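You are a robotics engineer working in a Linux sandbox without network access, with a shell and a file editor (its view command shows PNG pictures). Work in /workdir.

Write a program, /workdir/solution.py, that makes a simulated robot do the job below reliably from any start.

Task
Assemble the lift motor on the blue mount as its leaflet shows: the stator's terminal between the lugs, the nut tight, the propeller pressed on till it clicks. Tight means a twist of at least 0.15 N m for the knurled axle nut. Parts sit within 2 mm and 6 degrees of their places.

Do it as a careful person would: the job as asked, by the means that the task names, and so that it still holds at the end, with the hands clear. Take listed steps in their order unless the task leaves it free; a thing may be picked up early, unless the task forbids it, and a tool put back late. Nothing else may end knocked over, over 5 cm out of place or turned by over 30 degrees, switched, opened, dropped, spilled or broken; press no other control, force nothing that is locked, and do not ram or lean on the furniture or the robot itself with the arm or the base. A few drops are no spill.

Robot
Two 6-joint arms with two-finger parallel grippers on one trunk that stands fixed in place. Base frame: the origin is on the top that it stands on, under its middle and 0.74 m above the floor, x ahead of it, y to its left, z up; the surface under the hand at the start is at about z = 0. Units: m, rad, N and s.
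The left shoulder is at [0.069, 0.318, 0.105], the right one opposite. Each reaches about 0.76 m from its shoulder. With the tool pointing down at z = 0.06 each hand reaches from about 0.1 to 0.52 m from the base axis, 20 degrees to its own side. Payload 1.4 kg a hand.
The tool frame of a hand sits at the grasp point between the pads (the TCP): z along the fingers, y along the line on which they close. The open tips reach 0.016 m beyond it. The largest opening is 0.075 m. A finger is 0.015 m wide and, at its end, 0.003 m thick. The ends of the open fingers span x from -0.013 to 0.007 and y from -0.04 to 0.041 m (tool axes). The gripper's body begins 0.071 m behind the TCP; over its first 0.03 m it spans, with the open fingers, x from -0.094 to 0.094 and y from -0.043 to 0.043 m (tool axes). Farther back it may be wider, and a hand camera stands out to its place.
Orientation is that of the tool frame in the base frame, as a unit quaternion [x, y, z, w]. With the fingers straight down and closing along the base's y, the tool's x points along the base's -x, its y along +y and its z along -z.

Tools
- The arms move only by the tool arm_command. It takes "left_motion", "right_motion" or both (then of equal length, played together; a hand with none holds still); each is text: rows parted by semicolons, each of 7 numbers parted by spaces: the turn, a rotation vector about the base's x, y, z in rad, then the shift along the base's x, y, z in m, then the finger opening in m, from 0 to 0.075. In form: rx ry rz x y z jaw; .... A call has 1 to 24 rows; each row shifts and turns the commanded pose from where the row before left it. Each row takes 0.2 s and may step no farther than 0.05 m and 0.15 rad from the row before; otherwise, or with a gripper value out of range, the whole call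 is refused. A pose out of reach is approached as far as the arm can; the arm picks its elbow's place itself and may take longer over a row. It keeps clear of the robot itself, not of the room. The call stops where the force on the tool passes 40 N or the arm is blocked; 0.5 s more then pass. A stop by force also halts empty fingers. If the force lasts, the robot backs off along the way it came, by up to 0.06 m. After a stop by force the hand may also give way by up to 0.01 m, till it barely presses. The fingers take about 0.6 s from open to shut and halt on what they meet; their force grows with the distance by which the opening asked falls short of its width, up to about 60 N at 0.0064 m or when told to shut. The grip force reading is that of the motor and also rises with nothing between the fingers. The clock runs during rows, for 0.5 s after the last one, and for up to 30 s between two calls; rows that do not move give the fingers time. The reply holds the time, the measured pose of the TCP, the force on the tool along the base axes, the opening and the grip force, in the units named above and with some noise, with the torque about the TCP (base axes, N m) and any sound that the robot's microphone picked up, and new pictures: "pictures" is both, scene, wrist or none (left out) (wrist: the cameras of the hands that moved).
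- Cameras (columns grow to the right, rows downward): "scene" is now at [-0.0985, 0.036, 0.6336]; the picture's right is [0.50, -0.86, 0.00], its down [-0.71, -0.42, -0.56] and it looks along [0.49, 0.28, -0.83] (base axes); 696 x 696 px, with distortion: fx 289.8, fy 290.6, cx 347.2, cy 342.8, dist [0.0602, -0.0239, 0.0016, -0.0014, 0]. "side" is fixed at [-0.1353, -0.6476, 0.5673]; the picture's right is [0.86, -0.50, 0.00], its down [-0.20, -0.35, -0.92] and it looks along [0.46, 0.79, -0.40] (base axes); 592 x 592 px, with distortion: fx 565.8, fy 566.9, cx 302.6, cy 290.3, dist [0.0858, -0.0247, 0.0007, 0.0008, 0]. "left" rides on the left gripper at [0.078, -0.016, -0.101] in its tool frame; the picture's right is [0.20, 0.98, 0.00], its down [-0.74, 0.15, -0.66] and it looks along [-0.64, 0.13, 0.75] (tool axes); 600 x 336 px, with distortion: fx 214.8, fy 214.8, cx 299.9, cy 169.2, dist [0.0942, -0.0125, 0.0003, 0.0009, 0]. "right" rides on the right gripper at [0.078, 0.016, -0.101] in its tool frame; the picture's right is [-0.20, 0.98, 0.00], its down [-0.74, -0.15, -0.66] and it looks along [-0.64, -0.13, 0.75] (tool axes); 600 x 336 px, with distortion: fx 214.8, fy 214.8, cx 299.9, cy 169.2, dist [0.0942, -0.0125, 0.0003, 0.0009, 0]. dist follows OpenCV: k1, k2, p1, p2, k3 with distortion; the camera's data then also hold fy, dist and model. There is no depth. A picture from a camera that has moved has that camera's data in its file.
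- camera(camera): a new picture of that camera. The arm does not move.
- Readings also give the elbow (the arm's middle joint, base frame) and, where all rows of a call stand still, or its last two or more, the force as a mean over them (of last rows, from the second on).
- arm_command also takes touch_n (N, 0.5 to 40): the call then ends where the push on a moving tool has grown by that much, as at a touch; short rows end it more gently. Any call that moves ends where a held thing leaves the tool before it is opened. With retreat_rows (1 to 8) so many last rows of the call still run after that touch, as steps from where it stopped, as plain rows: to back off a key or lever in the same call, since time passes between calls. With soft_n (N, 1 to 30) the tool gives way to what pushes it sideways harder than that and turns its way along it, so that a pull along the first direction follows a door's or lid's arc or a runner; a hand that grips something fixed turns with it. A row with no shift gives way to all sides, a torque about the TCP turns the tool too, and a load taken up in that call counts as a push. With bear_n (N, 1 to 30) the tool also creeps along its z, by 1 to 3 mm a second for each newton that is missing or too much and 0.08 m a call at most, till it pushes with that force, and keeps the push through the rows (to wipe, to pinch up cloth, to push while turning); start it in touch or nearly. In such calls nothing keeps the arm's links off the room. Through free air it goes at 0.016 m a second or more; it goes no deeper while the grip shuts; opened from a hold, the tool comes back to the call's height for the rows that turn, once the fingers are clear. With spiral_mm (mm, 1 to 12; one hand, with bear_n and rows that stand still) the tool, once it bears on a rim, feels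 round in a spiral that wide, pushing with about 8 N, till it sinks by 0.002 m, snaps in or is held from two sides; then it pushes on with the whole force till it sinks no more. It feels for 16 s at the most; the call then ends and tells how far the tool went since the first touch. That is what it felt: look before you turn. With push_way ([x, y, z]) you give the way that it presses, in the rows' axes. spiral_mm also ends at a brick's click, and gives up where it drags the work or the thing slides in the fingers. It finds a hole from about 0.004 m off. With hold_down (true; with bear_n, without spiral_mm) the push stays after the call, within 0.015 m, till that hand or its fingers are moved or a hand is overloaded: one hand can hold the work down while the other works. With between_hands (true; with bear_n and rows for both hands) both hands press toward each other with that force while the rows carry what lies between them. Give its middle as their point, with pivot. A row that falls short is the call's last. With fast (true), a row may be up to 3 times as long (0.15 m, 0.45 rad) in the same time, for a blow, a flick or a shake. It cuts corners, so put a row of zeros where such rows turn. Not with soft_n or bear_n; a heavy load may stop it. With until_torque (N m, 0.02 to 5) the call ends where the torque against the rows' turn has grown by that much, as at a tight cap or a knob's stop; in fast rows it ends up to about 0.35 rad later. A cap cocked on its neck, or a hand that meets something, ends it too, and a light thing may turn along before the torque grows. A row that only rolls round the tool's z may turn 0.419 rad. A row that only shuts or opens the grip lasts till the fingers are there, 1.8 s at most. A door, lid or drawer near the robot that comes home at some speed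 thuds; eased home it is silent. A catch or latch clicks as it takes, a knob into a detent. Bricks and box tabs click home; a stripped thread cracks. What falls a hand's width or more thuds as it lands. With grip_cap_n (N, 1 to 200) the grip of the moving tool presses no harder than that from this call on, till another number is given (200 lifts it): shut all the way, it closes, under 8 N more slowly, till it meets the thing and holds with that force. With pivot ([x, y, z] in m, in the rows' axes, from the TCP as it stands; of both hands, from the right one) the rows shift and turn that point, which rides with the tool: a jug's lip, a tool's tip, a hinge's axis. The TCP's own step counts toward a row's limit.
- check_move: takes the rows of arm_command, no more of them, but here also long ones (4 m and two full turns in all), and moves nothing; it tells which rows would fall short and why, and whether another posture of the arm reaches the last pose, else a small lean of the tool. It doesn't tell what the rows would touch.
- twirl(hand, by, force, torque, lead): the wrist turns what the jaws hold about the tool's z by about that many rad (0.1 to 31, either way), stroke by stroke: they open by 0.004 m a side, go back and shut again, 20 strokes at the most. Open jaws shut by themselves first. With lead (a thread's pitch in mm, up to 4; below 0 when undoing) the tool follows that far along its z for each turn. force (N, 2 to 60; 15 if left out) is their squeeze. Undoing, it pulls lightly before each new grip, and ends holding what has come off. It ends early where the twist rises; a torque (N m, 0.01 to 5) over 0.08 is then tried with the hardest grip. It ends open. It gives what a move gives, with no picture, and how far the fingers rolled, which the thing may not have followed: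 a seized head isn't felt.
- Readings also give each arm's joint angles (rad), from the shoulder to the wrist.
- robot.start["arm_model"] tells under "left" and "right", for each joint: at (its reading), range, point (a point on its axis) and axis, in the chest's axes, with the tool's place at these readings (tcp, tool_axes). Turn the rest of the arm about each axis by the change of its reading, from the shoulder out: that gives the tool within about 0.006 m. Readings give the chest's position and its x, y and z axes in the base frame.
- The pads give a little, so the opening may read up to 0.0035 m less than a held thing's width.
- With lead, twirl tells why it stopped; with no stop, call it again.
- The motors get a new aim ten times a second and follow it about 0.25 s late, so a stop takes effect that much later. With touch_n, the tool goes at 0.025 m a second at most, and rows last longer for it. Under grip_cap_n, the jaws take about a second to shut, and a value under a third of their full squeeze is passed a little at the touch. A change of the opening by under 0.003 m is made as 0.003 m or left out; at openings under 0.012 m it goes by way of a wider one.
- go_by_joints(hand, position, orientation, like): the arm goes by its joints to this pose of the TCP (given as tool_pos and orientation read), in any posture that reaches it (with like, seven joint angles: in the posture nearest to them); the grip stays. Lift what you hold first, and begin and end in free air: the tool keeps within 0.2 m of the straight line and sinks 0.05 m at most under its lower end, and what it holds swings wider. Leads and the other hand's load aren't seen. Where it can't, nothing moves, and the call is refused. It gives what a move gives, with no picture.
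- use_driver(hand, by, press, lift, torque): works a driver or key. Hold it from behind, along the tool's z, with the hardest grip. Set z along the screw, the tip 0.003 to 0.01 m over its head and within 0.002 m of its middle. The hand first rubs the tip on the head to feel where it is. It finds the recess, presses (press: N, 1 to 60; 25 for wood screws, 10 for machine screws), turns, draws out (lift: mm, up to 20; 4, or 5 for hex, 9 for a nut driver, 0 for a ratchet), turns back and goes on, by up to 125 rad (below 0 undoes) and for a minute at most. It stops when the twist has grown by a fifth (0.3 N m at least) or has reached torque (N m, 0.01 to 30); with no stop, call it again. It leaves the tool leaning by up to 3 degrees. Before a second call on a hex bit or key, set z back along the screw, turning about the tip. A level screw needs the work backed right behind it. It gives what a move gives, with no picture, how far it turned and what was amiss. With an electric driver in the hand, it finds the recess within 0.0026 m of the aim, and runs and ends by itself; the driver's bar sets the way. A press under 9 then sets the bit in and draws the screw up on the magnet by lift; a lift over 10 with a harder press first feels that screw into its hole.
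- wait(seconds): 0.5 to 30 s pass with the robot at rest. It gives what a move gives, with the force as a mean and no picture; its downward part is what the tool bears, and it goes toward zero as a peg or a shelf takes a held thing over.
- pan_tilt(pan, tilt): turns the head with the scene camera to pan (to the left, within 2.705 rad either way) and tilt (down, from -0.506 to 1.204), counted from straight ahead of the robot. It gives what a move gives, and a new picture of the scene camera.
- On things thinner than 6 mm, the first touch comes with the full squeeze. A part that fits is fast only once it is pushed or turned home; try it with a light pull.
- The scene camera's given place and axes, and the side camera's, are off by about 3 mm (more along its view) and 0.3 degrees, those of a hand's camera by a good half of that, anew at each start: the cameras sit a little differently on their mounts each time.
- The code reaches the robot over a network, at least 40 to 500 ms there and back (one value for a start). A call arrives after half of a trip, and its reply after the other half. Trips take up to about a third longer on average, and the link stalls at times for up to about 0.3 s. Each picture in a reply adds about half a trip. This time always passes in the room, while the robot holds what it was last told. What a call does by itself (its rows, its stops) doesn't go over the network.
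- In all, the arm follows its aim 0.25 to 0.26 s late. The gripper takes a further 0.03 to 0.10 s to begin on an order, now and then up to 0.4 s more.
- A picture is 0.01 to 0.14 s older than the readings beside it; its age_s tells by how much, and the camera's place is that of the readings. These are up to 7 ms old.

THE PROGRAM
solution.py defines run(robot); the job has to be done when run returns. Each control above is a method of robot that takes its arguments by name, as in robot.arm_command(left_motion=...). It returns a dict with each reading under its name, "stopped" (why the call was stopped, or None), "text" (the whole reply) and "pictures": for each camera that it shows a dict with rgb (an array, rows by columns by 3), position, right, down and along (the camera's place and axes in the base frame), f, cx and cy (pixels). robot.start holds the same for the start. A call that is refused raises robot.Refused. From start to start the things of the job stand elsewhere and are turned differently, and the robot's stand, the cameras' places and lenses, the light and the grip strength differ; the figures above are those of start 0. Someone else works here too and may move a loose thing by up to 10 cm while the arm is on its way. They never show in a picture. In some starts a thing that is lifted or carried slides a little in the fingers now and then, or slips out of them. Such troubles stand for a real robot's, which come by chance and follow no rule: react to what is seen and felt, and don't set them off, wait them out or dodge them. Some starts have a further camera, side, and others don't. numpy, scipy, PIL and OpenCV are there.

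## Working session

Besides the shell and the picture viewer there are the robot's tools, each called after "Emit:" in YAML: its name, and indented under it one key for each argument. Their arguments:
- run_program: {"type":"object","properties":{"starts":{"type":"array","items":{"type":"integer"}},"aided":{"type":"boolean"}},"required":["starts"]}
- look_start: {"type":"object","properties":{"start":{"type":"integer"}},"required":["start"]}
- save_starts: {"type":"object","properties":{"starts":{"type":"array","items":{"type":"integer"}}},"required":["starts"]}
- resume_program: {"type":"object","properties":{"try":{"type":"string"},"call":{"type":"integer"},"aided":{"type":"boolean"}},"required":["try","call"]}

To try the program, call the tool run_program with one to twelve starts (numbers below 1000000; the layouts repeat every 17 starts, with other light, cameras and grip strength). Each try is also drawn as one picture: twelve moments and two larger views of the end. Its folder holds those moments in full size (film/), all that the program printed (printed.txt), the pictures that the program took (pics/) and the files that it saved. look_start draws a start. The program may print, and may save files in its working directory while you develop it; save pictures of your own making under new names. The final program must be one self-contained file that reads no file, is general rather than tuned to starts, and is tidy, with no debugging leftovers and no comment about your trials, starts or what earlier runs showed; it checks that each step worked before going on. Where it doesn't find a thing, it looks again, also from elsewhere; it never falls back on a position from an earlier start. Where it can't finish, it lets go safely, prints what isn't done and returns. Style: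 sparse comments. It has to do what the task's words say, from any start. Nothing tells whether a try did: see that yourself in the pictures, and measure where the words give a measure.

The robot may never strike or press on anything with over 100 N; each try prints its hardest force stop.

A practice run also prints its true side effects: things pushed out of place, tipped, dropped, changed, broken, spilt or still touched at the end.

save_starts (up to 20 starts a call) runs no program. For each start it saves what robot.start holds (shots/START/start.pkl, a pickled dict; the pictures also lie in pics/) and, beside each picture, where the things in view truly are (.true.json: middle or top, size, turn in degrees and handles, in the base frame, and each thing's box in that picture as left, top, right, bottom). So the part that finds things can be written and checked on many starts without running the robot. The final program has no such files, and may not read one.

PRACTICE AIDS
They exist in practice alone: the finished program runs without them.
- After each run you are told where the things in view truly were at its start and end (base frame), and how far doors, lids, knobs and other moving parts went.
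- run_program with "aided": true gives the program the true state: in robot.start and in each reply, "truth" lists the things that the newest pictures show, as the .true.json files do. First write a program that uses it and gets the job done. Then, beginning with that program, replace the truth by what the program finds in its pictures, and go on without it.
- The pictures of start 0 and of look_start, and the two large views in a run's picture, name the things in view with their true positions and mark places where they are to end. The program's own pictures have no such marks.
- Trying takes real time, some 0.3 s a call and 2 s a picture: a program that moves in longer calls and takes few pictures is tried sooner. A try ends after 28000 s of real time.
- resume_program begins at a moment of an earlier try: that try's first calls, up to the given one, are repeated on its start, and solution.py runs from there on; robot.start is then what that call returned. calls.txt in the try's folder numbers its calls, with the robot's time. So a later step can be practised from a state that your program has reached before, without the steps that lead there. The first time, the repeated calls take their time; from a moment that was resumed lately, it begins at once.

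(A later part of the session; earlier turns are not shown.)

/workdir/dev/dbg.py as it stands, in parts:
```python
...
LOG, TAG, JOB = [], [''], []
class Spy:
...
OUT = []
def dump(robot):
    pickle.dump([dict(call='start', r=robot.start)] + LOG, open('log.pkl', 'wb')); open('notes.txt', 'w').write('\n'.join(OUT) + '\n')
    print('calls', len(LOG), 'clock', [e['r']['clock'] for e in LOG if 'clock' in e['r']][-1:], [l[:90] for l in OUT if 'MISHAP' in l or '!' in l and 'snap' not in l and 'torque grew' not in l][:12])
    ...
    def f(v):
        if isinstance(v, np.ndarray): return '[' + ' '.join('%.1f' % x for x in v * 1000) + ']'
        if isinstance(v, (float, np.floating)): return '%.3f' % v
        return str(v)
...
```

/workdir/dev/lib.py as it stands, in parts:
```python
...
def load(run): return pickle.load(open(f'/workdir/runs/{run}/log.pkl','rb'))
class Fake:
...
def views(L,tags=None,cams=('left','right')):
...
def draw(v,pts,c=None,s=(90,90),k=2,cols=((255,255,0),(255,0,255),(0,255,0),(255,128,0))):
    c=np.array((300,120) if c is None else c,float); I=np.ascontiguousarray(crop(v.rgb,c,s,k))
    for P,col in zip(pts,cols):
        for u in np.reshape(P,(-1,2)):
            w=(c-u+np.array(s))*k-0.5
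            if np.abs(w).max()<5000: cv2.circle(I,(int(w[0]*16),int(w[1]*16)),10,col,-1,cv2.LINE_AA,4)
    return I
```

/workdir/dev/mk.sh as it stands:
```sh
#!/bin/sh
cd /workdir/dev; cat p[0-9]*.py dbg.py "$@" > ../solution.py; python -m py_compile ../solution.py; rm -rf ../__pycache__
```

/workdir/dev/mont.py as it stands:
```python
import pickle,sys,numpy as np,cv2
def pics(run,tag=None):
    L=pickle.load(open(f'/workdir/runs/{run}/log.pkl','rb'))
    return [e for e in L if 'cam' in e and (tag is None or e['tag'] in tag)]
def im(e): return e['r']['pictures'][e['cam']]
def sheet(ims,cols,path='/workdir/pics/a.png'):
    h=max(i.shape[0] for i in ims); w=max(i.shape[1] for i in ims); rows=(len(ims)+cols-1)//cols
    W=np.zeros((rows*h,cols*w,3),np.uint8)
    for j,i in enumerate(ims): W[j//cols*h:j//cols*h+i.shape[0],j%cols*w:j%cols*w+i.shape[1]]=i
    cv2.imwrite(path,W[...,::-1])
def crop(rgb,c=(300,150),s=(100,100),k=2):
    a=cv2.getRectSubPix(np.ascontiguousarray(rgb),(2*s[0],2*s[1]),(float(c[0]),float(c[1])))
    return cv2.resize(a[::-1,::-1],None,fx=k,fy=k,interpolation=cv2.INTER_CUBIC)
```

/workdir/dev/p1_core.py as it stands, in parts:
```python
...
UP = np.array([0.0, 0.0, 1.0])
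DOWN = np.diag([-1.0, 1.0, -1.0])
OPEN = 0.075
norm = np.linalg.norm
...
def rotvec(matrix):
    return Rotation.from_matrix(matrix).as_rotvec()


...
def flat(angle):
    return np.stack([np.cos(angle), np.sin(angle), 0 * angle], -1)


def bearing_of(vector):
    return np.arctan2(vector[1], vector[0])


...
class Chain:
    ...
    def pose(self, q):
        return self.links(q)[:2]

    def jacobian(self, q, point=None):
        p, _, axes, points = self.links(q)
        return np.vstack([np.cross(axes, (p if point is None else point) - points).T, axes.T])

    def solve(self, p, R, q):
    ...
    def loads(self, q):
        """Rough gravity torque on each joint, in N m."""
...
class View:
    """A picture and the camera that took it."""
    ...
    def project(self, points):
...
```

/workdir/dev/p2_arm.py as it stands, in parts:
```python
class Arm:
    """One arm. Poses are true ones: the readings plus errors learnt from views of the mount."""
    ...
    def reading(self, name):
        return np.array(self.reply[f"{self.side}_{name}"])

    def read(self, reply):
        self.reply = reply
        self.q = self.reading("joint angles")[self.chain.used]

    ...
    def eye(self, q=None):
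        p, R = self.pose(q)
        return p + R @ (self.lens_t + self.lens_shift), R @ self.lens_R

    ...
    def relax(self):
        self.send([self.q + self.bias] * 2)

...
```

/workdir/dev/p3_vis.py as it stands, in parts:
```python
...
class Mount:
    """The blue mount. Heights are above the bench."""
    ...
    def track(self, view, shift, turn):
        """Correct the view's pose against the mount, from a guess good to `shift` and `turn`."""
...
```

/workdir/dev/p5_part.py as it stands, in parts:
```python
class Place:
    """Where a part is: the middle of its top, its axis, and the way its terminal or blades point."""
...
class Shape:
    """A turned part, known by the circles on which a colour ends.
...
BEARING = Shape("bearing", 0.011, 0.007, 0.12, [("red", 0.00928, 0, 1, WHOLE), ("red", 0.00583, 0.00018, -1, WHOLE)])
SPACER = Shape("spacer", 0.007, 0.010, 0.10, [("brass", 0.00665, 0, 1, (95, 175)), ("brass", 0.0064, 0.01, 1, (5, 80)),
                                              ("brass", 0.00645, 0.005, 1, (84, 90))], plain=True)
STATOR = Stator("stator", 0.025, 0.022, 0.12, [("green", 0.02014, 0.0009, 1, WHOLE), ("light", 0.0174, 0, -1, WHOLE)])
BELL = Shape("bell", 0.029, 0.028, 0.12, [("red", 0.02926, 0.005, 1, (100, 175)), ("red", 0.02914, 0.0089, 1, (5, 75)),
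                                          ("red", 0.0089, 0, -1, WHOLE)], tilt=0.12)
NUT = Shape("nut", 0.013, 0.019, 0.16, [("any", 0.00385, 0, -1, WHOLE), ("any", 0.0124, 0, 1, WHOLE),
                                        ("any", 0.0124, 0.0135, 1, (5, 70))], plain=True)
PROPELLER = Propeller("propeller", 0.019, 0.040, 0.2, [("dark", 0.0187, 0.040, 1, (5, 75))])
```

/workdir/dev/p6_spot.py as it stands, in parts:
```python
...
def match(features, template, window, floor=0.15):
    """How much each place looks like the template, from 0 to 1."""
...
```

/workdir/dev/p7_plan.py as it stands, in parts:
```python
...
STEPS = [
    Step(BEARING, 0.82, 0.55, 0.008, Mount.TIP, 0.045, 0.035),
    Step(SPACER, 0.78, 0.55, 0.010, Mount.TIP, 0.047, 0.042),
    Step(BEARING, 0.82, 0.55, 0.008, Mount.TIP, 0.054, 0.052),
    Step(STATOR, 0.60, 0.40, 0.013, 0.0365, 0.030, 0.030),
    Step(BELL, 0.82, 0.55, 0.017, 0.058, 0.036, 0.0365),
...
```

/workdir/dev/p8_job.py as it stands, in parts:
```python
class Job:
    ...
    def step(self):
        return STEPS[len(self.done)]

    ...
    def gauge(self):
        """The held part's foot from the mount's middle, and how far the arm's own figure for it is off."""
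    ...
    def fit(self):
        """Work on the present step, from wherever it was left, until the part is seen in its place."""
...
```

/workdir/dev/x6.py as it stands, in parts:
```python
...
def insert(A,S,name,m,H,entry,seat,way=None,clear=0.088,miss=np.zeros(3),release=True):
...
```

```bash
cd /workdir; awk '$1>=44 && $1<=135' runs/017_start4/notes.txt | cut -c1-125 | sed 's/None //'
```

```text
45  held 0.979 [0.4 -0.6 7.5] [-247.1 -0.8] 0.979 [0.2 -0.6 7.8] 
45  foot 121 [0.4 1.3 74.4] [3.2 -12.3] T(366 50 z75-82 t1 y105.0)
47  held 1.000 [0.3 -0.6 7.5] [-246.9 -0.8] 1.000 [0.3 -0.6 7.5] 
47  foot 119 [-0.2 0.8 73.8] [3.2 -10.1] T(366 50 z74-82 t1 y105.0)
48  enter [-1.5 0.5 0.3] [0.2 -0.9 2.6]
49  enter [-1.8 0.3 -2.3] [-2.7 -2.4 3.2]
50  enter [-0.7 -0.1 -1.8] [-2.8 -4.1 2.8]
51  held 1.000 [0.4 -0.6 7.5] [-246.8 -0.5] 1.000 [0.1 -0.6 7.8] 
51  foot 110 [-1.3 -0.6 68.5] [13.5 -0.2] T(364 48 z69-77 t2 y105.0)
53  held 1.000 [0.3 -0.6 7.5] [-245.9 0.4] 1.000 [0.1 -0.6 7.8] 
53  foot 120 [-0.9 -0.3 75.5] [-1.7 -12.2] T(365 49 z76-84 t1 y106.0)
55  held 1.000 [0.3 -0.6 7.5] [-245.0 1.8] 1.000 [0.1 -0.7 7.8] 
55  foot 116 [1.4 1.3 76.0] [-14.7 -19.0] T(367 50 z77-84 t0 y105.0)
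57  held 0.979 [0.3 -0.6 7.5] [-243.9 3.1] 0.957 [0.1 -0.7 7.8] 
57  foot 117 [1.6 1.6 76.1] [-12.8 -20.1] T(367 51 z77-84 t0 y105.0)
59  held 0.979 [0.3 -0.6 7.5] [-243.1 4.0] 0.979 [0.1 -0.7 7.8] 
59  foot 118 [1.0 0.8 75.0] [-10.6 -17.8] T(367 50 z76-83 t0 y105.0)
61  held 0.979 [0.3 -0.6 7.5] [-243.2 4.4] 0.979 [0.1 -0.7 7.8] 
61  foot 118 [-0.9 1.4 74.4] [-4.0 -23.0] T(365 51 z75-83 t1 y106.0)
63  held 0.979 [0.3 -0.6 7.5] [-244.0 4.2] 0.979 [0.1 -0.7 7.8] 
63  foot 115 [-1.7 -0.8 71.8] [0.5 -10.7] T(364 48 z73-80 t1 y106.0)
65  held 1.000 [0.3 -0.6 7.5] [-241.7 5.7] 1.000 [0.2 -0.7 7.7] 
65  foot 119 [2.9 1.5 87.2] [-43.5 -41.8] T(368 50 z87-96 t2 y105.0)
67  held 0.979 [0.3 -0.6 7.5] [-240.8 6.5] 0.979 [0.1 -0.7 7.8] 
67  foot 118 [-0.2 0.3 76.3] [-16.5 -25.0] T(365 49 z77-84 t1 y105.0)
68  enter [-2.6 -1.8 -1.9] [-0.2 -0.1 4.3]
69  enter [-2.6 -1.8 -1.9] [-0.8 -0.5 5.4]
70  enter [-2.4 -1.5 -2.2] [-3.4 -2.1 5.2]
71  enter [-3.3 -1.3 -2.8] [-1.3 -3.2 7.6]
72  held 0.957 [0.3 -0.6 7.5] [-241.0 6.5] 0.957 [0.1 -0.7 7.9] 
72  foot 110 [-2.5 -2.2 68.4] [-1.3 -7.2] T(363 47 z69-77 t1 y105.0)
74  held 0.979 [0.3 -0.6 7.5] [-240.4 7.4] 0.957 [0.3 -0.6 7.5] 
74  foot 117 [-2.1 -1.7 76.5] [-13.8 -21.1] T(364 47 z77-84 t1 y105.0)
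76  held 1.000 [0.3 -0.6 7.5] [-239.9 8.0] 0.979 [0.1 -0.7 7.8] 
76  foot 113 [0.9 0.5 76.9] [-28.0 -30.2] T(366 49 z78-85 t1 y105.0)
77  enter [-0.0 -0.4 -2.5] [0.3 0.7 4.6]
78  enter [-0.3 -0.0 -2.9] [-2.6 -2.3 4.8]
79  enter [-0.5 -0.3 -3.1] [-4.7 -4.3 4.7]
80  enter [-0.4 -0.1 -3.2] [-5.1 -5.0 6.3]
81  held 0.979 [0.3 -0.6 7.5] [-239.6 8.2] 0.979 [0.1 -0.7 7.8] 
81  foot 108 [-0.4 -1.0 68.3] [-14.3 -14.1] T(365 48 z69-76 t0 y105.0)
83  held 1.000 [0.3 -0.6 7.5] [-239.0 9.1] 1.000 [0.2 -0.6 7.7] 
83  foot 113 [1.8 0.8 81.3] [-44.6 -38.6] T(367 50 z82-90 t2 y105.0)
85  held 1.000 [0.3 -0.6 7.5] [-238.0 9.9] 1.000 [0.0 -0.7 7.9] 
85  foot 115 [0.5 0.9 81.3] [-34.5 -42.0] T(366 50 z82-90 t2 y105.0)
86  enter [-1.8 -1.0 -2.4] [-1.4 -0.9 4.2]
87  enter [-2.5 -1.1 -2.5] [-1.5 -1.4 5.6]
88  enter [-2.7 -0.5 -2.7] [-1.2 -0.8 6.6]
89  enter [-2.6 -0.4 -2.8] [-3.0 -4.0 5.8]
90  held 0.979 [0.3 -0.6 7.6] [-238.4 9.9] 1.000 [0.1 -0.6 7.9] 
90  foot 109 [-2.1 -1.8 68.3] [-13.2 -16.5] T(364 47 z69-77 t1 y105.0)
92  held 1.000 [0.2 -0.6 7.6] [-238.2 10.9] 1.000 [0.1 -0.7 7.7] 
92  foot 117 [-1.2 -0.6 88.1] [-41.8 -51.2] T(364 48 z88-97 t3 y106.0)
94  held 1.000 [0.3 -0.6 7.6] [-240.0 9.6] 1.000 [-0.0 -0.7 8.0] 
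94  foot 113 [-2.3 -3.8 72.6] [-1.6 6.8] T(363 45 z73-81 t2 y105.0)
96  held 0.979 [0.2 -0.6 7.6] [-239.2 10.1] 0.979 [-0.0 -0.7 8.0] 
96  foot 123 [-0.2 0.7 79.5] [-11.8 -24.0] T(365 50 z80-88 t1 y106.0)
97  enter [-1.3 1.0 -2.8] [-1.6 -1.1 4.3]
98  enter [-1.6 0.6 -2.8] [-2.9 -1.2 3.1]
99  enter [-1.0 0.6 -2.7] [-3.9 -2.8 2.8]
100  enter [-1.0 0.8 -2.8] [-2.4 -1.2 5.2]
101  held 1.000 [0.2 -0.6 7.6] [-239.3 9.6] 1.000 [0.0 -0.7 7.9] 
101  foot 111 [-1.3 -0.1 68.3] [2.6 -4.3] T(364 49 z69-77 t1 y105.0)
102 MISHAP it doesn't go onto the axle
102 == bearing 1
105  held 1.000 [0.2 -0.6 7.7] [-239.6 9.2] 1.000 [0.0 -0.7 7.9] 
105  foot 128 [-2.0 -4.0 80.5] [1.2 11.2] T(364 45 z81-89 t2 y106.0)
107  held 1.000 [0.2 -0.6 7.7] [-240.8 8.8] 1.000 [-0.0 -0.7 8.0] 
107  foot 119 [-2.1 -2.4 75.9] [5.2 4.6] T(363 46 z76-84 t2 y105.0)
109  held 1.000 [0.2 -0.6 7.7] [-240.7 8.5] 1.000 [-0.0 -0.7 8.0] 
109  foot 121 [1.3 1.7 74.9] [-7.1 -12.9] T(367 51 z76-83 t1 y105.0)
111  held 1.000 [0.2 -0.6 7.7] [-240.5 8.4] 1.000 [-0.1 -0.7 8.1] 
111  foot 124 [1.1 1.3 74.9] [-5.5 -9.5] T(367 50 z76-83 t1 y105.0)
113  held 1.000 [0.2 -0.6 7.8] [-240.4 8.3] 1.000 [-0.1 -0.7 8.1] 
113  foot 116 [-0.6 -0.8 72.5] [1.6 -2.7] T(365 48 z73-81 t1 y105.0)
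115  held 1.000 [0.1 -0.7 7.7] [-238.4 9.0] 1.000 [-0.0 -0.7 7.9] 
115  foot 122 [1.7 2.0 80.8] [-15.9 -25.8] T(367 51 z82-89 t1 y105.0)
117  held 1.000 [0.1 -0.6 7.7] [-237.5 10.1] 1.000 [0.1 -0.6 7.7] 
117  foot 124 [0.3 0.5 80.7] [-15.3 -21.6] T(366 49 z82-89 t1 y105.0)
118  enter [0.0 -0.6 -2.8] [0.7 -0.7 5.7]
119  enter [-0.7 0.0 -2.9] [-3.7 -3.4 1.5]
120  enter [-0.1 0.7 -2.1] [-5.6 -5.1 1.7]
121  enter [-0.5 0.3 -3.2] [-5.5 -5.6 2.4]
122  held 1.000 [0.2 -0.6 7.8] [-238.2 9.8] 1.000 [-0.0 -0.7 8.0] 
122  foot 112 [-0.7 -0.7 68.3] [9.1 6.3] T(365 48 z69-77 t2 y105.0)
124  held 0.979 [1.1 -0.5 6.4] [-241.7 9.0] 1.000 [0.6 -0.6 7.1] 
124  foot 123 [-2.1 -2.6 79.0] [-5.3 -10.8] T(364 47 z79-86 t1 y105.0)
126  held 0.979 [1.0 -0.5 6.4] [-242.4 9.7] 1.000 [0.6 -0.6 7.0] 
126  foot 118 [1.0 0.8 79.4] [-16.4 -22.8] T(367 50 z79-87 t1 y105.0)
127  enter [1.0 1.4 -3.4] [0.4 -0.1 1.9]
128  enter [0.7 0.6 -8.6] [-1.9 -2.3 1.8]
129  held 0.979 [1.0 -0.5 6.5] [-245.6 8.1] 1.000 [0.5 -0.5 7.2] 
129  foot 108 [0.4 -0.1 61.6] [10.7 5.6] T(367 50 z62-69 t2 y105.0)
130  lower [0.0 1.8 43.1] [5.0 4.0 0.9]
134 axle 1.000 [0.0 -0.1 42.0] T(367 50 z35-42 t0 y105.0)
134 axle 1.000 [0.0 -0.1 42.1] T(367 50 z35-42 t0 y105.0)
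134 axle 0.103 [0.0 -0.0 59.1] T(367 50 z35-42 t0 y105.0)
134 == spacer 0
```

```bash
cd /workdir/dev; cat > rv.py <<'E'


def revive(robot, run, call):
    L = pickle.load(open(f'/workdir/runs/{run}/log.pkl', 'rb'))
    now = robot.start; robot.start = L[0]['r']
    job = Job(robot); JOB[:] = [job]; e = L[min(call + 1, len(L) - 1)]; st = e['state']
    pl = lambda p: p and Place(*p)
    for arm, a in zip(job.arms, st['arms']):
        last = [x for x in L[:call + 1] if 'left_joint angles' in x['r']][-1]['r']
        arm.read(now if 'left_joint angles' in now else last); arm.command = arm.q; arm.jaw = OPEN
        for k, v in a.items(): setattr(arm, k, v)
        for x in L[:call + 1]:
            if x.get('side') == arm.side:
                if not x['r']['stopped']: arm.command = x['cmd'][-1]
                arm.jaw = float(x['kw'][arm.side + '_motion'].split()[-1])
    job.mount = Mount(*e['mount']); job.done = STEPS[:e['done']]
    job.arm = job.left if st['arm'] == 'left' else job.right
    job.pegs, job.held, job.last_seen, job.heading = st['pegs'], pl(st['held']), pl(st['last_seen']), st['heading']
    job.taken = st['taken'] and (pl(st['taken'][0]), st['taken'][1])
    return job
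E
cat > e10.py <<'E'
def run(robot):
  robot = Spy(robot)
  try:
    job = revive(robot, '017_start4', 71); arm = job.arm
    job.gauge(); arm.relax()
    r = robot.arm_command(right_motion='; '.join(['0 0 0 0 0 0 0'] * 4), bear_n=5, spiral_mm=5, push_way=[0, 0, -1])
    arm.read(r); arm.command = arm.q
    print([l for l in r['text'].split('\n') if not l.startswith('left')])
    job.gauge()
  finally: dump(robot); print('\n'.join(OUT))
E
./mk.sh rv.py e10.py
cat > /tmp/d1.py <<'E'
import sys; sys.path.insert(0,'/workdir/dev')
from lib import *
L=load('017_start4'); A=Arm(Fake(L[0]['r']),'right'); q0=None
np.set_printoptions(precision=1)
for i in range(52,100):
    e=L[i]
    if 'cmd' not in e: continue
    A.read(e['r'])
    if q0 is not None: print(i,e['tag'].split(':')[1][:10].ljust(10),'want',(e['goal']-q0)[:5]*1e3,'got',(A.q-q0)[:5]*1e3,'c-q',(e['cmd'][-1]-A.q)[:5]*1e3)
    q0=A.q
E
python /tmp/d1.py
```

```text
54 nudge<aim< want [-1.2 -4.9  9.9 -7.8  1.7] got [  0.   0.   2. -10.   6.] c-q [ -2.6 -18.8  -0.7 -15.4   6.6]
56 nudge<aim< want [-0.5 -6.2 10.9 -0.1 -2.9] got [ 1. -2.  2.  0. -6.] c-q [ -2.6 -13.1   3.8   9.7 -14.6]
58 nudge<aim< want [-0.1 -3.8  7.9  2.6 -1. ] got [ 0.  0.  5. -2.  0.] c-q [ -1.4 -11.    1.5  14.3  -9.3]
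60 nudge<aim< want [-0.5 -5.5  9.3  0.3 -0.9] got [  0.   0.   3.   0. -10.] c-q [ -1.  -10.9   3.1  12.8  -6.7]
62 nudge<aim< want [-1.1 -6.1 10.3 -3.1  8.6] got [-1. -1. 11.  0.  9.] c-q [ -0.2 -10.1  -3.6   9.5  15.3]
64 nudge<aim< want [ -0.9 -18.5  12.4 -13.8   2.9] got [  1. -39.  10. -25.  10.] c-q [ -1.6 -12.7  -4.9  -4.    8.3]
66 nudge<aim< want [-1.6 16.3  9.1  6.7 -7.9] got [  0.  25.   0.  11. -12.] c-q [ -1.7  26.2   2.8  13.2 -10.8]
68 sink<enter want [-1.1 14.7  9.2 -3.4 -0.5] got [ 0.  8. 16.  0.  2.] c-q [-1.3 36.6 -7.4  1.8 -4.7]
69 sink<enter want [ 0.  15.7  0.   0.   0. ] got [0. 0. 0. 0. 0.] c-q [-0.4 45.7 -0.9  1.9 -0.7]
70 sink<enter want [ 0.  24.6  0.   0.   0. ] got [ 0.  2. -2.  0.  0.] c-q [-0.2 52.6  2.8  1.9  0.3]
71 sink<enter want [ 0.  31.5  0.   0.   0. ] got [2. 0. 2. 0. 1.] c-q [-2.2 61.6 -0.3  1.9 -0.5]
73 enter<plac want [ -3.1 -15.5  -6.8  -3.4  -3.5] got [ -3. -21.   0.  -4.  -5.] c-q [ -4.7 -21.  -25.5  15.5 -11. ]
75 nudge<aim< want [ -1.5  -6.2   9.7 -14.8   1.3] got [  0.  -2.   2. -15.   7.] c-q [ -3.2 -10.8  -0.9 -10.9   7.9]
77 sink<enter want [-0.7 17.6  7.4 -2.7  0.1] got [ 0. 11. 17. -7.  0.] c-q [ -1.4  36.4 -10.7   3.8  -0.1]
78 sink<enter want [ 0.  15.5  0.   0.   0. ] got [ 1.  2. -2.  1.  0.] c-q [-1.5 43.4  0.3  1.4 -2.1]
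79 sink<enter want [ 0.  22.4  0.   0.   0. ] got [ 0.  1. -1.  2.  0.] c-q [-0.5 51.3  2.1 -0.1 -2.6]
80 sink<enter want [ 0.  30.2  0.   0.   0. ] got [  0.   7. -12.   9.   0.] c-q [-0.2 53.3 13.5 -7.5 -2.8]
82 enter<plac want [ -1.7 -24.9   5.4  -7.7   0.1] got [ -3. -34.   5. -14.   4.] c-q [ -3.3 -17.2 -18.2  -4.7   6.3]
84 nudge<aim< want [-0.8 -3.8  6.5  2.5 -6.2] got [  0.   1.   0.   7. -11.] c-q [ -2.1 -10.7  -2.2  10.5 -11. ]
86 sink<enter want [-0.5 25.7  8.5 -5.1 -1.1] got [ 2. 21. 14. -2.  2.] c-q [-3.  34.4 -7.1 -0.5 -5.5]
87 sink<enter want [ 0.  13.7  0.   0.   0. ] got [1. 0. 0. 2. 0.] c-q [-1.9 43.6 -0.8 -2.7 -1.3]
88 sink<enter want [ 0.  22.7  0.   0.   0. ] got [ 2.  0.  1. -2.  2.] c-q [-2.6 52.6 -0.2  0.8 -2.3]
89 sink<enter want [ 0.  31.5  0.   0.   0. ] got [ 0.  2. -3.  2.  0.] c-q [-0.7 59.5  4.  -2.3 -0.5]
91 enter<plac want [ -5.5 -28.4  -3.5  -5.1  -5.1] got [ -5. -52.  10. -11.  -7.] c-q [ -5.1  -2.6 -32.1   6.9 -11. ]
93 carry<aim< want [   0.6   93.7 -122.8   94.1    6.6] got [  5.  82. -85.  76.  14.] c-q [ -0.1  41.7 -56.5  30.4   5.7]
95 nudge<aim< want [ -0.8 -13.8   7.2 -19.6  -6.2] got [ -2. -14.   5. -13. -16.] c-q [  0.2 -19.4 -18.5  -9.4  -7.6]
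97 sink<enter want [ -1.6  15.2  13.  -11.3  -1. ] got [ 0. 21.  2. -5.  3.] c-q [-3.2 31.3 -4.7 -1.1 -4.6]
98 sink<enter want [0.  3.1 0.  0.  0. ] got [0. 0. 0. 2. 0.] c-q [-2.9 40.3 -9.2  2.4 -0. ]
99 sink<enter want [ 0. 12.  0.  0.  0.] got [-1.  1. -2.  0.  0.] c-q [-1.8 48.2 -8.3  5.3  1.1]
```

Emit:
resume_program:
  try: "017_start4"
  call: 71
  aided: true

```text
start 4: the program ran to its end; ended at 132 s after 4 calls; force stops 0; side effects: lift bearing is still touched; picture: runs/018_start4/film.png
truly, at the start (base frame, m): ball bearing middle [0.259, -0.103, 0.022], turned 95.0 degrees; ball bearing middle [0.318, -0.097, 0.022], turned 95.0 degrees; brass bearing spacer middle [0.264, -0.158, 0.023], turned 95.0 degrees; copper-wound stator middle [0.359, -0.187, 0.019], turned 96.0 degrees; rotor bell middle [0.493, -0.141, 0.019], turned -3.0 degrees; knurled axle nut middle [0.42, -0.163, 0.018], turned 6.0 degrees; spinner propeller middle [0.427, 0.141, 0.02], turned -151.0 degrees; red motor arm middle [0.374, -0.37, 0.039], turned 90.0 degrees; white motor arm middle [0.43, -0.37, 0.039], turned 90.0 degrees; white motor arm middle [0.318, -0.37, 0.039], turned 90.0 degrees; arm board middle [0.397, -0.37, 0.009], turned -90.0 degrees; top plate middle [0.512, -0.37, 0.023], turned 0.0 degrees; red motor arm middle [0.262, -0.37, 0.039], turned 90.0 degrees; motor parts board middle [0.352, -0.139, 0.012], turned -85.0 degrees; lift motor leaflet middle [0.64, 0.038, 0.133], turned -90.0 degrees; quadcopter hub plate middle [0.375, -0.67, 0.024], turned -90.0 degrees
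truly, at the end (base frame, m): ball bearing middle [0.259, -0.103, 0.022], turned 95.0 degrees; ball bearing middle [0.364, 0.047, 0.073], turned 106.0 degrees; brass bearing spacer middle [0.264, -0.158, 0.023], turned 95.0 degrees; copper-wound stator middle [0.359, -0.188, 0.019], turned 96.0 degrees; rotor bell middle [0.493, -0.141, 0.019], turned -3.0 degrees; knurled axle nut middle [0.42, -0.164, 0.018], turned 6.0 degrees; spinner propeller middle [0.427, 0.141, 0.02], turned -151.0 degrees; motor parts board middle [0.353, -0.14, 0.012], turned -85.0 degrees; lift motor leaflet middle [0.64, 0.038, 0.133], turned -90.0 degrees; red signal plug middle [-0.088, 0.311, 0.007], turned 0.0 degrees; red motor arm middle [0.374, -0.37, 0.039], turned 90.0 degrees; white motor arm middle [0.318, -0.37, 0.039], turned 90.0 degrees; white motor arm middle [0.43, -0.37, 0.039], turned 90.0 degrees; red motor arm middle [0.262, -0.37, 0.039], turned 90.0 degrees; arm board middle [0.397, -0.37, 0.009], turned -90.0 degrees; top plate middle [0.512, -0.37, 0.023], turned 0.0 degrees
['clock: 130.8', 'right_tool_pos: [0.3712, 0.0375, 0.0794]', 'right_orientation: [-0.435, 0.89, 0.077, 0.111]', 'right_ft_force: [3.3, 5.0, 8.8]', 'right_mean force: [-0.26, -0.23, 6.89]', 'right_moment: [0.0, -0.06, -0.05]', 'right_finger_gap: 0.0208', 'right_grip_force: 57.2', 'right_joint angles: [0.81, 0.682, 0.0, 1.077, 1.117, 1.504, -0.089]', 'right_elbow: [0.1889, -0.1651, 0.31]', "right joints allow a turn about the tool's z of: [2.269, -1.92]", 'the right tool went since the first touch: [0.0005, 0.0002, -0.0003]', 'chest position: [-0.0002, 0.0001, 0.1051]', 'chest axes: [[1.0, 0.0, 0.0001], [0.0, 1.0, 0.0], [-0.0001, 0.0, 1.0]]', 'head pan, tilt: [0.103, 0.789]']
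calls 4 clock [130.8] ["   ! 3 arm_command ['the right tool went since the first touch: [0.0005, 0.0002, -0.0003]'"]
1  held 0.979 [0.3 -0.6 7.6] [-241.8 6.3] 0.979 [0.2 -0.6 7.8] 
1  foot 110 [-2.5 -2.2 68.4] [-0.4 -6.6] T(363 47 z69-77 t1 y105.0)
   ! 3 arm_command ['the right tool went since the first touch: [0.0005, 0.0002, -0.0003]']
4  held 0.979 [0.3 -0.6 7.5] [-239.5 7.3] 1.000 [0.3 -0.6 7.5] 
4  foot 103 [-1.6 -1.2 68.3] [-33.9 -70.5] T(364 47 z68-77 t3 y106.0)
```

```bash
cd /workdir/dev; cat > /tmp/d2.py <<'E'
import sys; sys.path.insert(0,'/workdir/dev')
from lib import *
np.set_printoptions(precision=1)
L=load('017_start4'); print({k:np.round(v,4).tolist() for k,v in L[0]['r']['arm_model']['right'].items()})
for run in sys.argv[1:]:
    L=load(run); arms={s:Arm(Fake(L[0]['r']),s) for s in ('left','right')}
    for s,A in arms.items():
        D=[];Q=[];C=[]
        for i,e in enumerate(L):
            if e.get('side')!=s: continue
            A.read(e['r']); p,R=A.chain.pose(A.q); Rr=Rotation.from_quat(A.reading('orientation')).as_matrix()
            D.append(np.r_[A.reading('tool_pos')-p,rotvec(Rr@R.T)]); Q.append(norm((p-A.base)[:2]))
            if i+1<len(L) and L[i+1].get('cam')==s:
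                v=View(L[i+1]['r']['pictures'][s]); tR=v.R@A.lens_R.T; C.append(np.r_[v.t-tR@A.lens_t-A.reading('tool_pos'),rotvec(tR@Rr.T)])
        if len(D)>20: print(run,s,'read-FK',np.mean(D,0)*1e3,np.std(D,0)*1e3,' cam-read',np.median(C,0)*1e3,np.std(C,0)*1e3)
E
python /tmp/d2.py 017_start4 017_start5 017_start10 015_start1
```

```text
Traceback (most recent call last):
  File "/tmp/d2.py", line 4, in <module>
    L=load('017_start4'); print({k:np.round(v,4).tolist() for k,v in L[0]['r']['arm_model']['right'].items()})
                                   ~~~~~~~~^^^^^
numpy._core._exceptions._UFuncOutputCastingError: Cannot cast ufunc 'multiply' output from dtype('float64') to dtype('bool') with casting rule 'same_kind'
```

```bash
cd /workdir/dev; sed -i "s/print({k:np.round(v,4).tolist() for k,v in L\[0\]\['r'\]\['arm_model'\]\['right'\].items()})/print(L[0]['r']['arm_model']['right'])/" /tmp/d2.py; python /tmp/d2.py 017_start4 017_start5 017_start10 015_start1
```

```text
{'at': [0.00995, 0.43947, 0.0, 1.28596, 1.42454, 1.56067, 0.0082], 'range': [[-2.58309, 3.01942], [-1.53589, 2.05949], [0.0, 0.0], [0.03491, 3.05433], [-1.53589, 1.53589], [0.03491, 3.10669], [-2.05949, 2.05949]], 'point': [[0.06, -0.3, -0.0409], [0.08, -0.2998, 0.0], [0.08, -0.2998, 0.0], [0.1923, -0.2987, 0.2389], [0.4436, -0.2962, 0.2605], [0.4825, -0.2958, 0.1861], [0.4427, -0.2958, 0.1512]], 'axis': [[0.0, 0.0, 1.0], [-0.0099, 1.0, 0.0], [0.0, 0.0, 0.0], [-0.0099, 1.0, 0.0], [-0.0099, 1.0, 0.0], [-0.9999, -0.0099, 0.0085], [-0.0086, 0.0101, -0.9999]], 'slides': [False, False, False, False, False, False, False], 'tcp': [0.3976, -0.2946, 0.0206], 'tool_axes': [[-1.0, -0.0017, 0.0086], [-0.0016, 0.9999, 0.0101], [-0.0086, 0.0101, -0.9999]]}
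017_start4 left read-FK [ 0.2 -0.2 -0.  -0.  -0.2 -0.1] [0.2 0.3 0.3 1.1 1.2 1.1]  cam-read [-0.1  0.   0.1  0.2  0.2  0.9] [0.2 0.3 0.2 1.3 1.  1.4]
017_start4 right read-FK [ 0.2 -0.1 -0.1  0.  -0.1  0.1] [0.3 0.3 0.3 1.1 1.2 1.2]  cam-read [-0.5 -0.7  0.1  0.4  0.4  0. ] [0.4 0.5 0.4 1.6 1.7 1.2]
017_start5 left read-FK [ 0.2  0.1 -0.3  0.   0.1  0. ] [0.2 0.2 0.2 1.  1.2 1.1]  cam-read [-0.4 -0.2  0.1  0.3  0.2  0.3] [0.3 0.2 0.2 1.2 1.3 1.2]
017_start10 right read-FK [-0.   0.   0.2  0.1  0.1 -0.3] [0.3 0.3 0.3 1.2 1.1 1.1]  cam-read [-0.   0.2 -0.2 -0.4 -0.6  0. ] [0.2 0.2 0.3 1.1 1.  0.8]
015_start1 left read-FK [ 0.1 -0.   0.1 -0.1  0.1 -0. ] [0.3 0.3 0.2 1.1 1.1 1.1]  cam-read [-0.  -0.2 -0.   0.1 -0.1  0.7] [0.3 0.3 0.2 1.2 1.1 1.3]
015_start1 right read-FK [ 0.   0.1  0.  -0.  -0.   0.2] [0.3 0.3 0.3 1.1 1.1 1.2]  cam-read [-0.9 -0.2 -0.1 -0.9  0.4  0.2] [0.3 0.2 0.3 1.3 1.1 1.1]
```

```bash
cd /workdir/dev; cat > /tmp/d3.py <<'E'
import sys; sys.path.insert(0,'/workdir/dev')
from lib import *
np.set_printoptions(precision=1)
for run in sys.argv[1:]:
    L=load(run); arms={s:Arm(Fake(L[0]['r']),s) for s in ('left','right')}
    for s,A in arms.items():
        S=L[0]['r']; v=View(S['pictures'][s]); q00=A.q.copy()
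        print(run,s,'tool_pos-tcp',(A.reading('tool_pos')-A.chain.tcp)*1e3,'q-at',(A.q-A.chain.at)*1e3,'start',A.reading('tool_pos')*1e3,rotvec(Rotation.from_quat(A.reading('orientation')).as_matrix()@DOWN.T)*1e3)
        X=[];Y=[];prev=A.q;cprev=A.q
        for i,e in enumerate(L):
            if e.get('side')!=s: continue
            A.read(e['r'])
            if e['r']['stopped'] or 'out of reach' in e['r']['text']: break
            cs=np.r_[[cprev],e['cmd']]; d=np.diff(cs,axis=0); cprev=cs[-1]
            sign=np.array([np.sign(d[np.abs(d[:,j])>1e-3,j][-1]) if (np.abs(d[:,j])>1e-3).any() else 0 for j in range(6)])
            ok=(sign*(A.q-prev)>0.008)&(np.abs(d[-1]).max()<1e-9); prev=A.q
            if any(k in e['tag'] for k in ('sink','press','grip','relax','tighten','carry<place','let_go','release')): continue
            Ji=np.linalg.inv(A.chain.jacobian(A.q)); W=A.chain.loads(A.q)
            for j in np.nonzero(ok)[0]:
                E=np.eye(6)[j]; X.append(np.r_[Ji[j],E*sign[j],(E*sign[j]*abs(W[j]))[1:3],(E*W[j])[1:4],j]); Y.append(cs[-1][j]-A.q[j])
        if len(Y)<100: continue
        X=np.array(X);Y=np.array(Y);J=X[:,-1];X=X[:,:-1]
        for name,M in (('cart',X),('joint',np.c_[np.eye(6)[J.astype(int)],X[:,6:]])):
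            b=np.linalg.solve(M.T@M+1e-2*np.eye(M.shape[1]),M.T@Y); r=Y-M@b
            print('  ',name,len(Y),b[:6]*1e3,b[6:12]*1e3,b[12:14]*1e3,b[14:]*1e3,'rms',np.array([r[J==j].std() for j in range(6)])*1e3)
E
python /tmp/d3.py 017_start4 017_start5 017_start10 017_start7
```

```text
017_start4 left tool_pos-tcp [ 0.3 -0.2  0. ] q-at [-1.3 -0.5 -0.6  0.6 -0.7 -0.2] start [397.4 293.4 118.1] [-14.   4.   2.]
017_start4 right tool_pos-tcp [ 0.3 -0.1  0.1] q-at [ 0.   0.5  0.  -0.5 -0.7  0.8] start [ 397.7 -294.6  125.8] [10.  8.  2.]
   cart 306 [ 1.3  1.2  0.7  2.5 -4.4  3.6] [ 6.1  3.6 23.9 15.2  9.5 14.7] [ 2.5 -1.1] [-0.1 -0.7 17.1] rms [ 5.   5.9 10.6  7.2  4.  14. ]
   joint 306 [ -1.1  -2.9 -24.1  -0.5  -0.6  -2.5] [ 5.6  2.4 75.4 15.6  9.1 15. ] [  2.6 -13.9] [ 0.8  3.2 23.4] rms [ 5.   6.1 11.1  7.7  4.1 14. ]
017_start5 left tool_pos-tcp [0.1 0.1 0.1] q-at [-0.1 -0.8 -0.2 -0.3  0.6 -0.6] start [397.2 294.8 116.9] [-8.  6.  4.]
   cart 226 [ 0.6 -0.3  0.8  0.7  0.1 -1.2] [ 4.9  0.8 -3.9 11.9  9.4 10.4] [3.5 5.4] [-1.2 -0.6 -9.1] rms [3.8 3.6 4.3 4.  2.3 6.7]
   joint 226 [ 0.1 -0.9  6.4  3.6  0.4 -1.3] [  4.    0.8 -11.7  11.9   9.5  10.7] [3.3 7.6] [ -0.4  -3.7 -11.4] rms [3.8 3.5 4.7 4.3 2.3 6.5]
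017_start5 right tool_pos-tcp [ 0.2 -0.1  0. ] q-at [ 0.2  0.2  0.6  0.2 -0.5 -0.8] start [ 397.4 -294.6  124.9] [10. 12. -6.]
017_start10 left tool_pos-tcp [0.1 0.  0. ] q-at [ 0.1  0.2 -0.8  0.4  0.7 -0.1] start [397.8 293.9 118.1] [-14.   2.   8.]
017_start10 right tool_pos-tcp [-0.2  0.1  0.1] q-at [-0.3  0.9  0.4 -0.   0.1 -1.3] start [ 397.8 -294.8  125.9] [ 8.  6. -2.]
   cart 189 [ 2.2  1.7  1.7  5.1 -6.4  1.1] [  4.2   1.6 -19.1  14.4   8.6   9. ] [2.9 9.3] [-0.9  1.7  2.6] rms [3.1 5.6 7.2 5.2 4.5 5.1]
   joint 189 [ -1.3   1.  -35.9  -4.6  -0.4  -1.7] [ 3.5 -1.1 22.9 15.   8.1  9.1] [ 3.3 -0.8] [-0.4  7.6 31.8] rms [2.8 6.4 8.8 5.2 5.  4.2]
017_start7 left tool_pos-tcp [0.1 0.  0.1] q-at [-0.8  0.1  0.2  1.3  0.8  1. ] start [397.2 293.7 117.9] [-12.   4.   4.]
   cart 242 [ 1.8 -0.9  1.8 -0.6 -4.6  0.9] [ 8.   5.1 43.1 10.2 11.2 11.2] [ 2.3 -7.3] [-0.3  0.8  6.2] rms [4.4 5.5 7.  4.6 5.3 8.4]
   joint 242 [ 0.7 -8.  24.2  3.4  1.4  1.5] [ 7.1  3.8 22.6 10.2 10.4 11.4] [ 2.4 -1.7] [ 1.9 -8.7 -5.3] rms [3.9 5.2 8.4 4.9 5.5 7.8]
017_start7 right tool_pos-tcp [ 0.  -0.2  0.1] q-at [ 1.   0.4 -0.7  0.1 -0.5  0.6] start [ 398.  -294.8  124.7] [10.  8. -8.]
```

```bash
cd /workdir/dev; cat > /tmp/d4.py <<'E'
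import sys,re,glob; sys.path.insert(0,'/workdir/dev')
from lib import *
for run in sys.argv[1:]:
    L=load(run); lines=open(f'/workdir/runs/{run}/notes.txt').read().split('\n'); out=[]
    for k,l in enumerate(lines):
        m=re.match(r'(\d+)  foot \d+ \[(.*?)\] \[(.*?)\]',l)
        if not m or not any(' enter ' in x for x in lines[k-2:k]): continue
        i=int(m[1]); e=L[i]; step=STEPS[e['done']]; f=np.array(m[2].split(),float); ax=np.array(m[3].split(),float)/1e3
        v=View(e['r']['pictures'][e['cam']]); way=flat(bearing_of(np.r_[e['mount'][0][:2],0]-v.t))[:2]; side=np.array([-way[1],way[0]])
        d=step.entry*1e3-f[2]; c=f[:2]+ax*step.shape.height*1e3*(0.5 if step.shape is not PROPELLER else 0.2)
        out.append('%s%s%.1f(%+.1f %+.1f)'%(step.shape.name[:3],'=' if d>(2.2 if step.shape is NUT else 4) else '#',d,c@way,c@side))
    print(run,' '.join(out))
E
python /tmp/d4.py 014_start0 015_start1 015_start2 017_start4 017_start5 017_start7 017_start10
```

```text
014_start0 bea=7.4(-0.3 +0.0) spa=8.0(+0.4 +0.2) bea=8.6(+0.1 -0.2) sta=4.9(-0.2 -0.3) bel=8.3(+0.3 +0.0) nut=3.6(+0.6 -0.3) pro=6.9(-1.3 +0.2)
015_start1 bea=12.5(+1.4 +0.0) spa#3.6(-0.3 +0.4) spa=9.6(+0.7 +0.3) bea=9.1(+0.8 +0.3) sta=6.2(-0.4 +0.2) bel=14.1(+0.7 +0.1) nut#-5.2(+1.1 +0.4) nut#-5.1(+1.3 +0.6) nut#-5.0(+0.5 +0.4) nut#-4.9(+0.8 +0.7) nut#-4.8(+1.1 +0.7) nut=3.1(+1.0 +0.1) pro=6.4(+1.2 -0.2)
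015_start2 bea#1.2(-1.5 +0.4) bea=8.5(+0.2 -0.1) spa=7.8(+0.2 +0.2) bea=6.2(+0.0 +0.0) sta=5.3(+0.4 +0.4) bel=9.7(+1.0 -0.4) nut#1.9(+0.9 -0.5) pro=6.9(-1.0 +0.0)
017_start4 bea#1.7(-1.2 +0.6) bea#1.8(-3.3 +0.6) bea#1.9(-1.1 -0.3) bea#1.9(-2.8 +0.5) bea#1.9(-0.9 +1.0) bea#1.9(-0.9 +0.1) bea=8.6(+0.2 -0.4) spa#-0.6(+0.3 +3.1) spa=9.5(-0.0 -0.4) bea=10.3(+0.9 -0.3) sta=5.9(-0.2 -0.0) bel=12.5(+0.3 -0.3) nut=2.3(-0.4 +3.2) nut=3.3(+1.5 -0.5) pro=6.5(-0.7 +0.0)
017_start5 bea=7.2(+0.4 +0.0) spa#-0.4(+0.7 +4.3) spa=8.1(+1.2 -0.1) bea=8.9(-0.2 -0.2) sta=5.5(-0.2 +0.1) bel=8.8(+0.5 -0.6) nut#1.8(-2.0 +4.0) nut=3.5(+0.4 +0.0) pro=7.7(-0.9 +0.7)
017_start7 bea=7.3(-0.3 -0.0) spa#0.6(-0.8 +4.0) spa=8.1(+0.3 -0.2) bea=10.2(+0.1 -0.3) sta=6.1(-0.1 -0.3) bel=7.6(+0.6 +0.2) nut#-0.7(+1.0 +3.3) nut=3.4(+0.0 -0.1) pro=11.6(-1.2 -1.1)
017_start10 bea=6.1(+1.2 -0.3) spa#-0.4(-0.8 +1.7) spa=9.3(+0.0 -0.3) bea=13.6(+1.0 -0.1) sta=6.0(+0.8 -0.6) bel=9.6(+0.7 -0.2)
```

```bash
cd /workdir/dev; cat > /tmp/g1.py <<'E'
import sys,re,glob; sys.path.insert(0,'/workdir/dev')
from lib import *
# collect views where the part is centred on the axle
data=[]
for run in '014_start0 015_start1 015_start2 017_start4 017_start5 017_start7 017_start10'.split():
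    L=load(run); arms,V=views(L); V={v.i:v for v in V}; lines=open(f'/workdir/runs/{run}/notes.txt').read().split('\n'); seen=set()
    for k,l in enumerate(lines):
        m=re.match(r'(\d+)  foot \d+ \[(.*?)\] \[(.*?)\]',l); a=re.match(r'(\d+) axle (\S+) \[(.*?)\]',l)
        if m and any(' enter ' in x for x in lines[k-2:k]):
            i=int(m[1]); step=STEPS[L[i]['done']]; f=np.array(m[2].split(),float)/1e3; ax=np.array(m[3].split(),float)/1e3
            if step.entry-f[2]<0.0045: continue
            ax=np.r_[ax,np.sqrt(1-ax@ax)]; top=f+ax*step.shape.height; kind='held'
        elif a:
            i=int(a[1]); step=STEPS[L[i]['done']]; top=np.array(a[3].split(),float)/1e3; ax=UP; kind='axle'
            if i in seen or abs(top[2]-step.top)>0.002 or (step.shape is NUT and i%4): continue
            seen.add(i)
        else: continue
        v=V[i]; M=Mount(*L[i]['mount']); M.track(v,0.004,0.015); v.A=None; v.e=None; v.cache={}
        data.append((run,step.shape.name,kind,v.__dict__,M.centre,top+M.centre,ax,L[i]['done']))
pickle.dump(data,open('/tmp/onaxle.pkl','wb')); print(len(data))
E
python /tmp/g1.py; cat > /tmp/g2.py <<'E'
import sys; sys.path.insert(0,'/workdir/dev')
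from lib import *
data=pickle.load(open('/tmp/onaxle.pkl','rb'))
def mk(d):
    v=View.__new__(View); v.__dict__=d; return v
def test(shape,name,kinds=('held','axle')):
    out={}
    for run,nm,kind,d,c,top,ax,done in data:
        if nm!=name or kind not in kinds: continue
        v=mk(d); way=flat(bearing_of(c-v.t))
        f,share=shape.fit(v,Place(top,ax,flat(np.pi) if nm in('stator','propeller') else None),[0.004]*3,0.01,2)
        mid=f.top-f.axis*shape.height*(0.8 if nm=='propeller' else 0.5)-c
        out.setdefault((kind,d['side']),[]).append((mid@way*1e3,share))
    return '  '.join('%s-%s %+.1f±%.1f(%.2f)'%(k[0],k[1][0],np.mean(x,0)[0],np.std(x,0)[0],np.mean(x,0)[1]) for k,x in sorted(out.items()))
if __name__=='__main__':
    for s in (BEARING,SPACER,STATOR,BELL,NUT,PROPELLER): print(s.name,test(s,s.name))
    N,F=(5,85),(95,175)
    for d in (0.0002,0.0004,0.0006):
      for ro,ri in ((0.00928,0.00583),(0.00935,0.00575)):
        print(d,ro,test(Shape('bearing',0.011,0.007,0.12,[("red",ro,0,1,N),("red",ro,d,1,F),("red",ri,d,-1,N),("red",ri,0,-1,F)]),'bearing'))
E
python /tmp/g2.py
```

```text
102
bearing axle-l -0.4±0.1(0.80)  axle-r -0.4±0.5(0.79)  held-l -0.1±0.2(0.95)  held-r +0.9±0.3(0.95)
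spacer axle-l -0.0±0.1(0.52)  axle-r -0.1±0.2(0.65)  held-l +0.8±0.3(0.92)  held-r +0.3±0.6(0.75)
stator axle-l -0.5±0.3(0.97)  axle-r -1.1±0.2(0.88)  held-l -0.0±0.2(0.83)  held-r +0.0±0.5(0.75)
bell axle-l +0.9±0.2(0.75)  axle-r +1.4±0.1(0.93)  held-l +0.6±0.2(0.87)  held-r +0.6±0.2(0.83)
nut axle-l -0.2±0.9(0.48)
propeller axle-l +0.6±0.9(0.39)  held-l -0.6±1.0(0.36)
0.0002 0.00928 axle-l -0.4±0.1(0.81)  axle-r -0.3±0.4(0.78)  held-l -0.3±0.2(0.94)  held-r +0.8±0.2(0.94)
0.0002 0.00935 axle-l -0.3±0.1(0.81)  axle-r -0.3±0.4(0.78)  held-l -0.3±0.2(0.96)  held-r +0.8±0.2(0.93)
0.0004 0.00928 axle-l -0.4±0.1(0.80)  axle-r -0.3±0.4(0.78)  held-l -0.3±0.2(0.94)  held-r +0.7±0.2(0.94)
0.0004 0.00935 axle-l -0.3±0.1(0.80)  axle-r -0.3±0.4(0.77)  held-l -0.3±0.2(0.95)  held-r +0.7±0.2(0.94)
0.0006 0.00928 axle-l -0.4±0.2(0.79)  axle-r -0.3±0.4(0.77)  held-l -0.3±0.2(0.94)  held-r +0.7±0.2(0.93)
0.0006 0.00935 axle-l -0.3±0.1(0.80)  axle-r -0.3±0.4(0.77)  held-l -0.3±0.2(0.94)  held-r +0.6±0.2(0.93)
```

```bash
cd /workdir/dev; cat > /tmp/g3.py <<'E'
import sys; sys.path.insert(0,'/tmp')
from g2 import *
ims=[]
for run,nm,kind,d,c,top,ax,done in data:
    if nm!='bearing' or kind!='held': continue
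    v=mk(d); way=flat(bearing_of(c-v.t)); res=[]
    for tilt in (0.001,0.01,0.1):
        f,share=BEARING.fit(v,Place(top,ax),[0.004]*3,tilt,2); mid=f.top-f.axis*0.0035-c
        res.append('%+.1f t%+.0f e%+.2f'%(mid@way*1e3,f.axis@way*1e3,v.debug[3][5]))
    print(run,d['side'][0],v.support,res)
    if len(ims)<8 and run in ('015_start1','017_start4','017_start10','017_start5'):
        rows=v.debug[0]; M=Mount(c,0); ring=flat(np.linspace(0,6.28,20))
        ims.append(draw(v,[rows[:,3:5],v.project(M.tip+ring*0.003)],v.project(top+UP*0.002),(27,27),6))
sheet(ims,4)
E
python /tmp/g3.py
```

```text
014_start0 l 138 ['-0.4 t+30 e+0.01', '-0.4 t+29 e+0.01', '+0.1 t+13 e-0.01']
014_start0 l 136 ['-0.2 t+34 e+0.01', '-0.1 t+33 e+0.01', '+0.2 t+17 e+0.00']
015_start1 r 109 ['+1.2 t+17 e-0.03', '+1.2 t+16 e-0.03', '+1.6 t+5 e-0.05']
015_start1 r 110 ['+1.0 t+24 e-0.03', '+1.0 t+24 e-0.03', '+1.0 t+24 e-0.03']
015_start2 l 117 ['-0.2 t+25 e+0.02', '-0.1 t+24 e+0.02', '+0.0 t+14 e+0.01']
015_start2 l 118 ['-0.3 t+29 e+0.05', '-0.2 t+29 e+0.05', '-0.1 t+28 e+0.04']
017_start4 r 108 ['+1.0 t+12 e-0.03', '+1.0 t+12 e-0.03', '+0.8 t+16 e-0.03']
017_start4 r 108 ['+0.9 t+15 e-0.02', '+0.9 t+16 e-0.02', '+0.9 t+16 e-0.02']
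017_start5 l 129 ['+0.1 t+40 e-0.01', '+0.1 t+40 e-0.01', '+0.4 t+27 e-0.02']
017_start5 l 130 ['-0.4 t+69 e-0.05', '-0.4 t+68 e-0.05', '-0.3 t+65 e-0.05']
017_start7 l 104 ['-0.0 t+46 e+0.03', '-0.0 t+46 e+0.03', '+0.2 t+42 e+0.03']
017_start7 l 101 ['+0.1 t+54 e+0.09', '+0.2 t+54 e+0.09', '+0.5 t+37 e+0.08']
017_start10 r 93 ['+1.1 t+6 e-0.01', '+1.1 t+5 e-0.01', '+1.2 t-1 e-0.01']
017_start10 r 90 ['+0.4 t+21 e-0.02', '+0.4 t+21 e-0.02', '+0.4 t+20 e-0.02']
```

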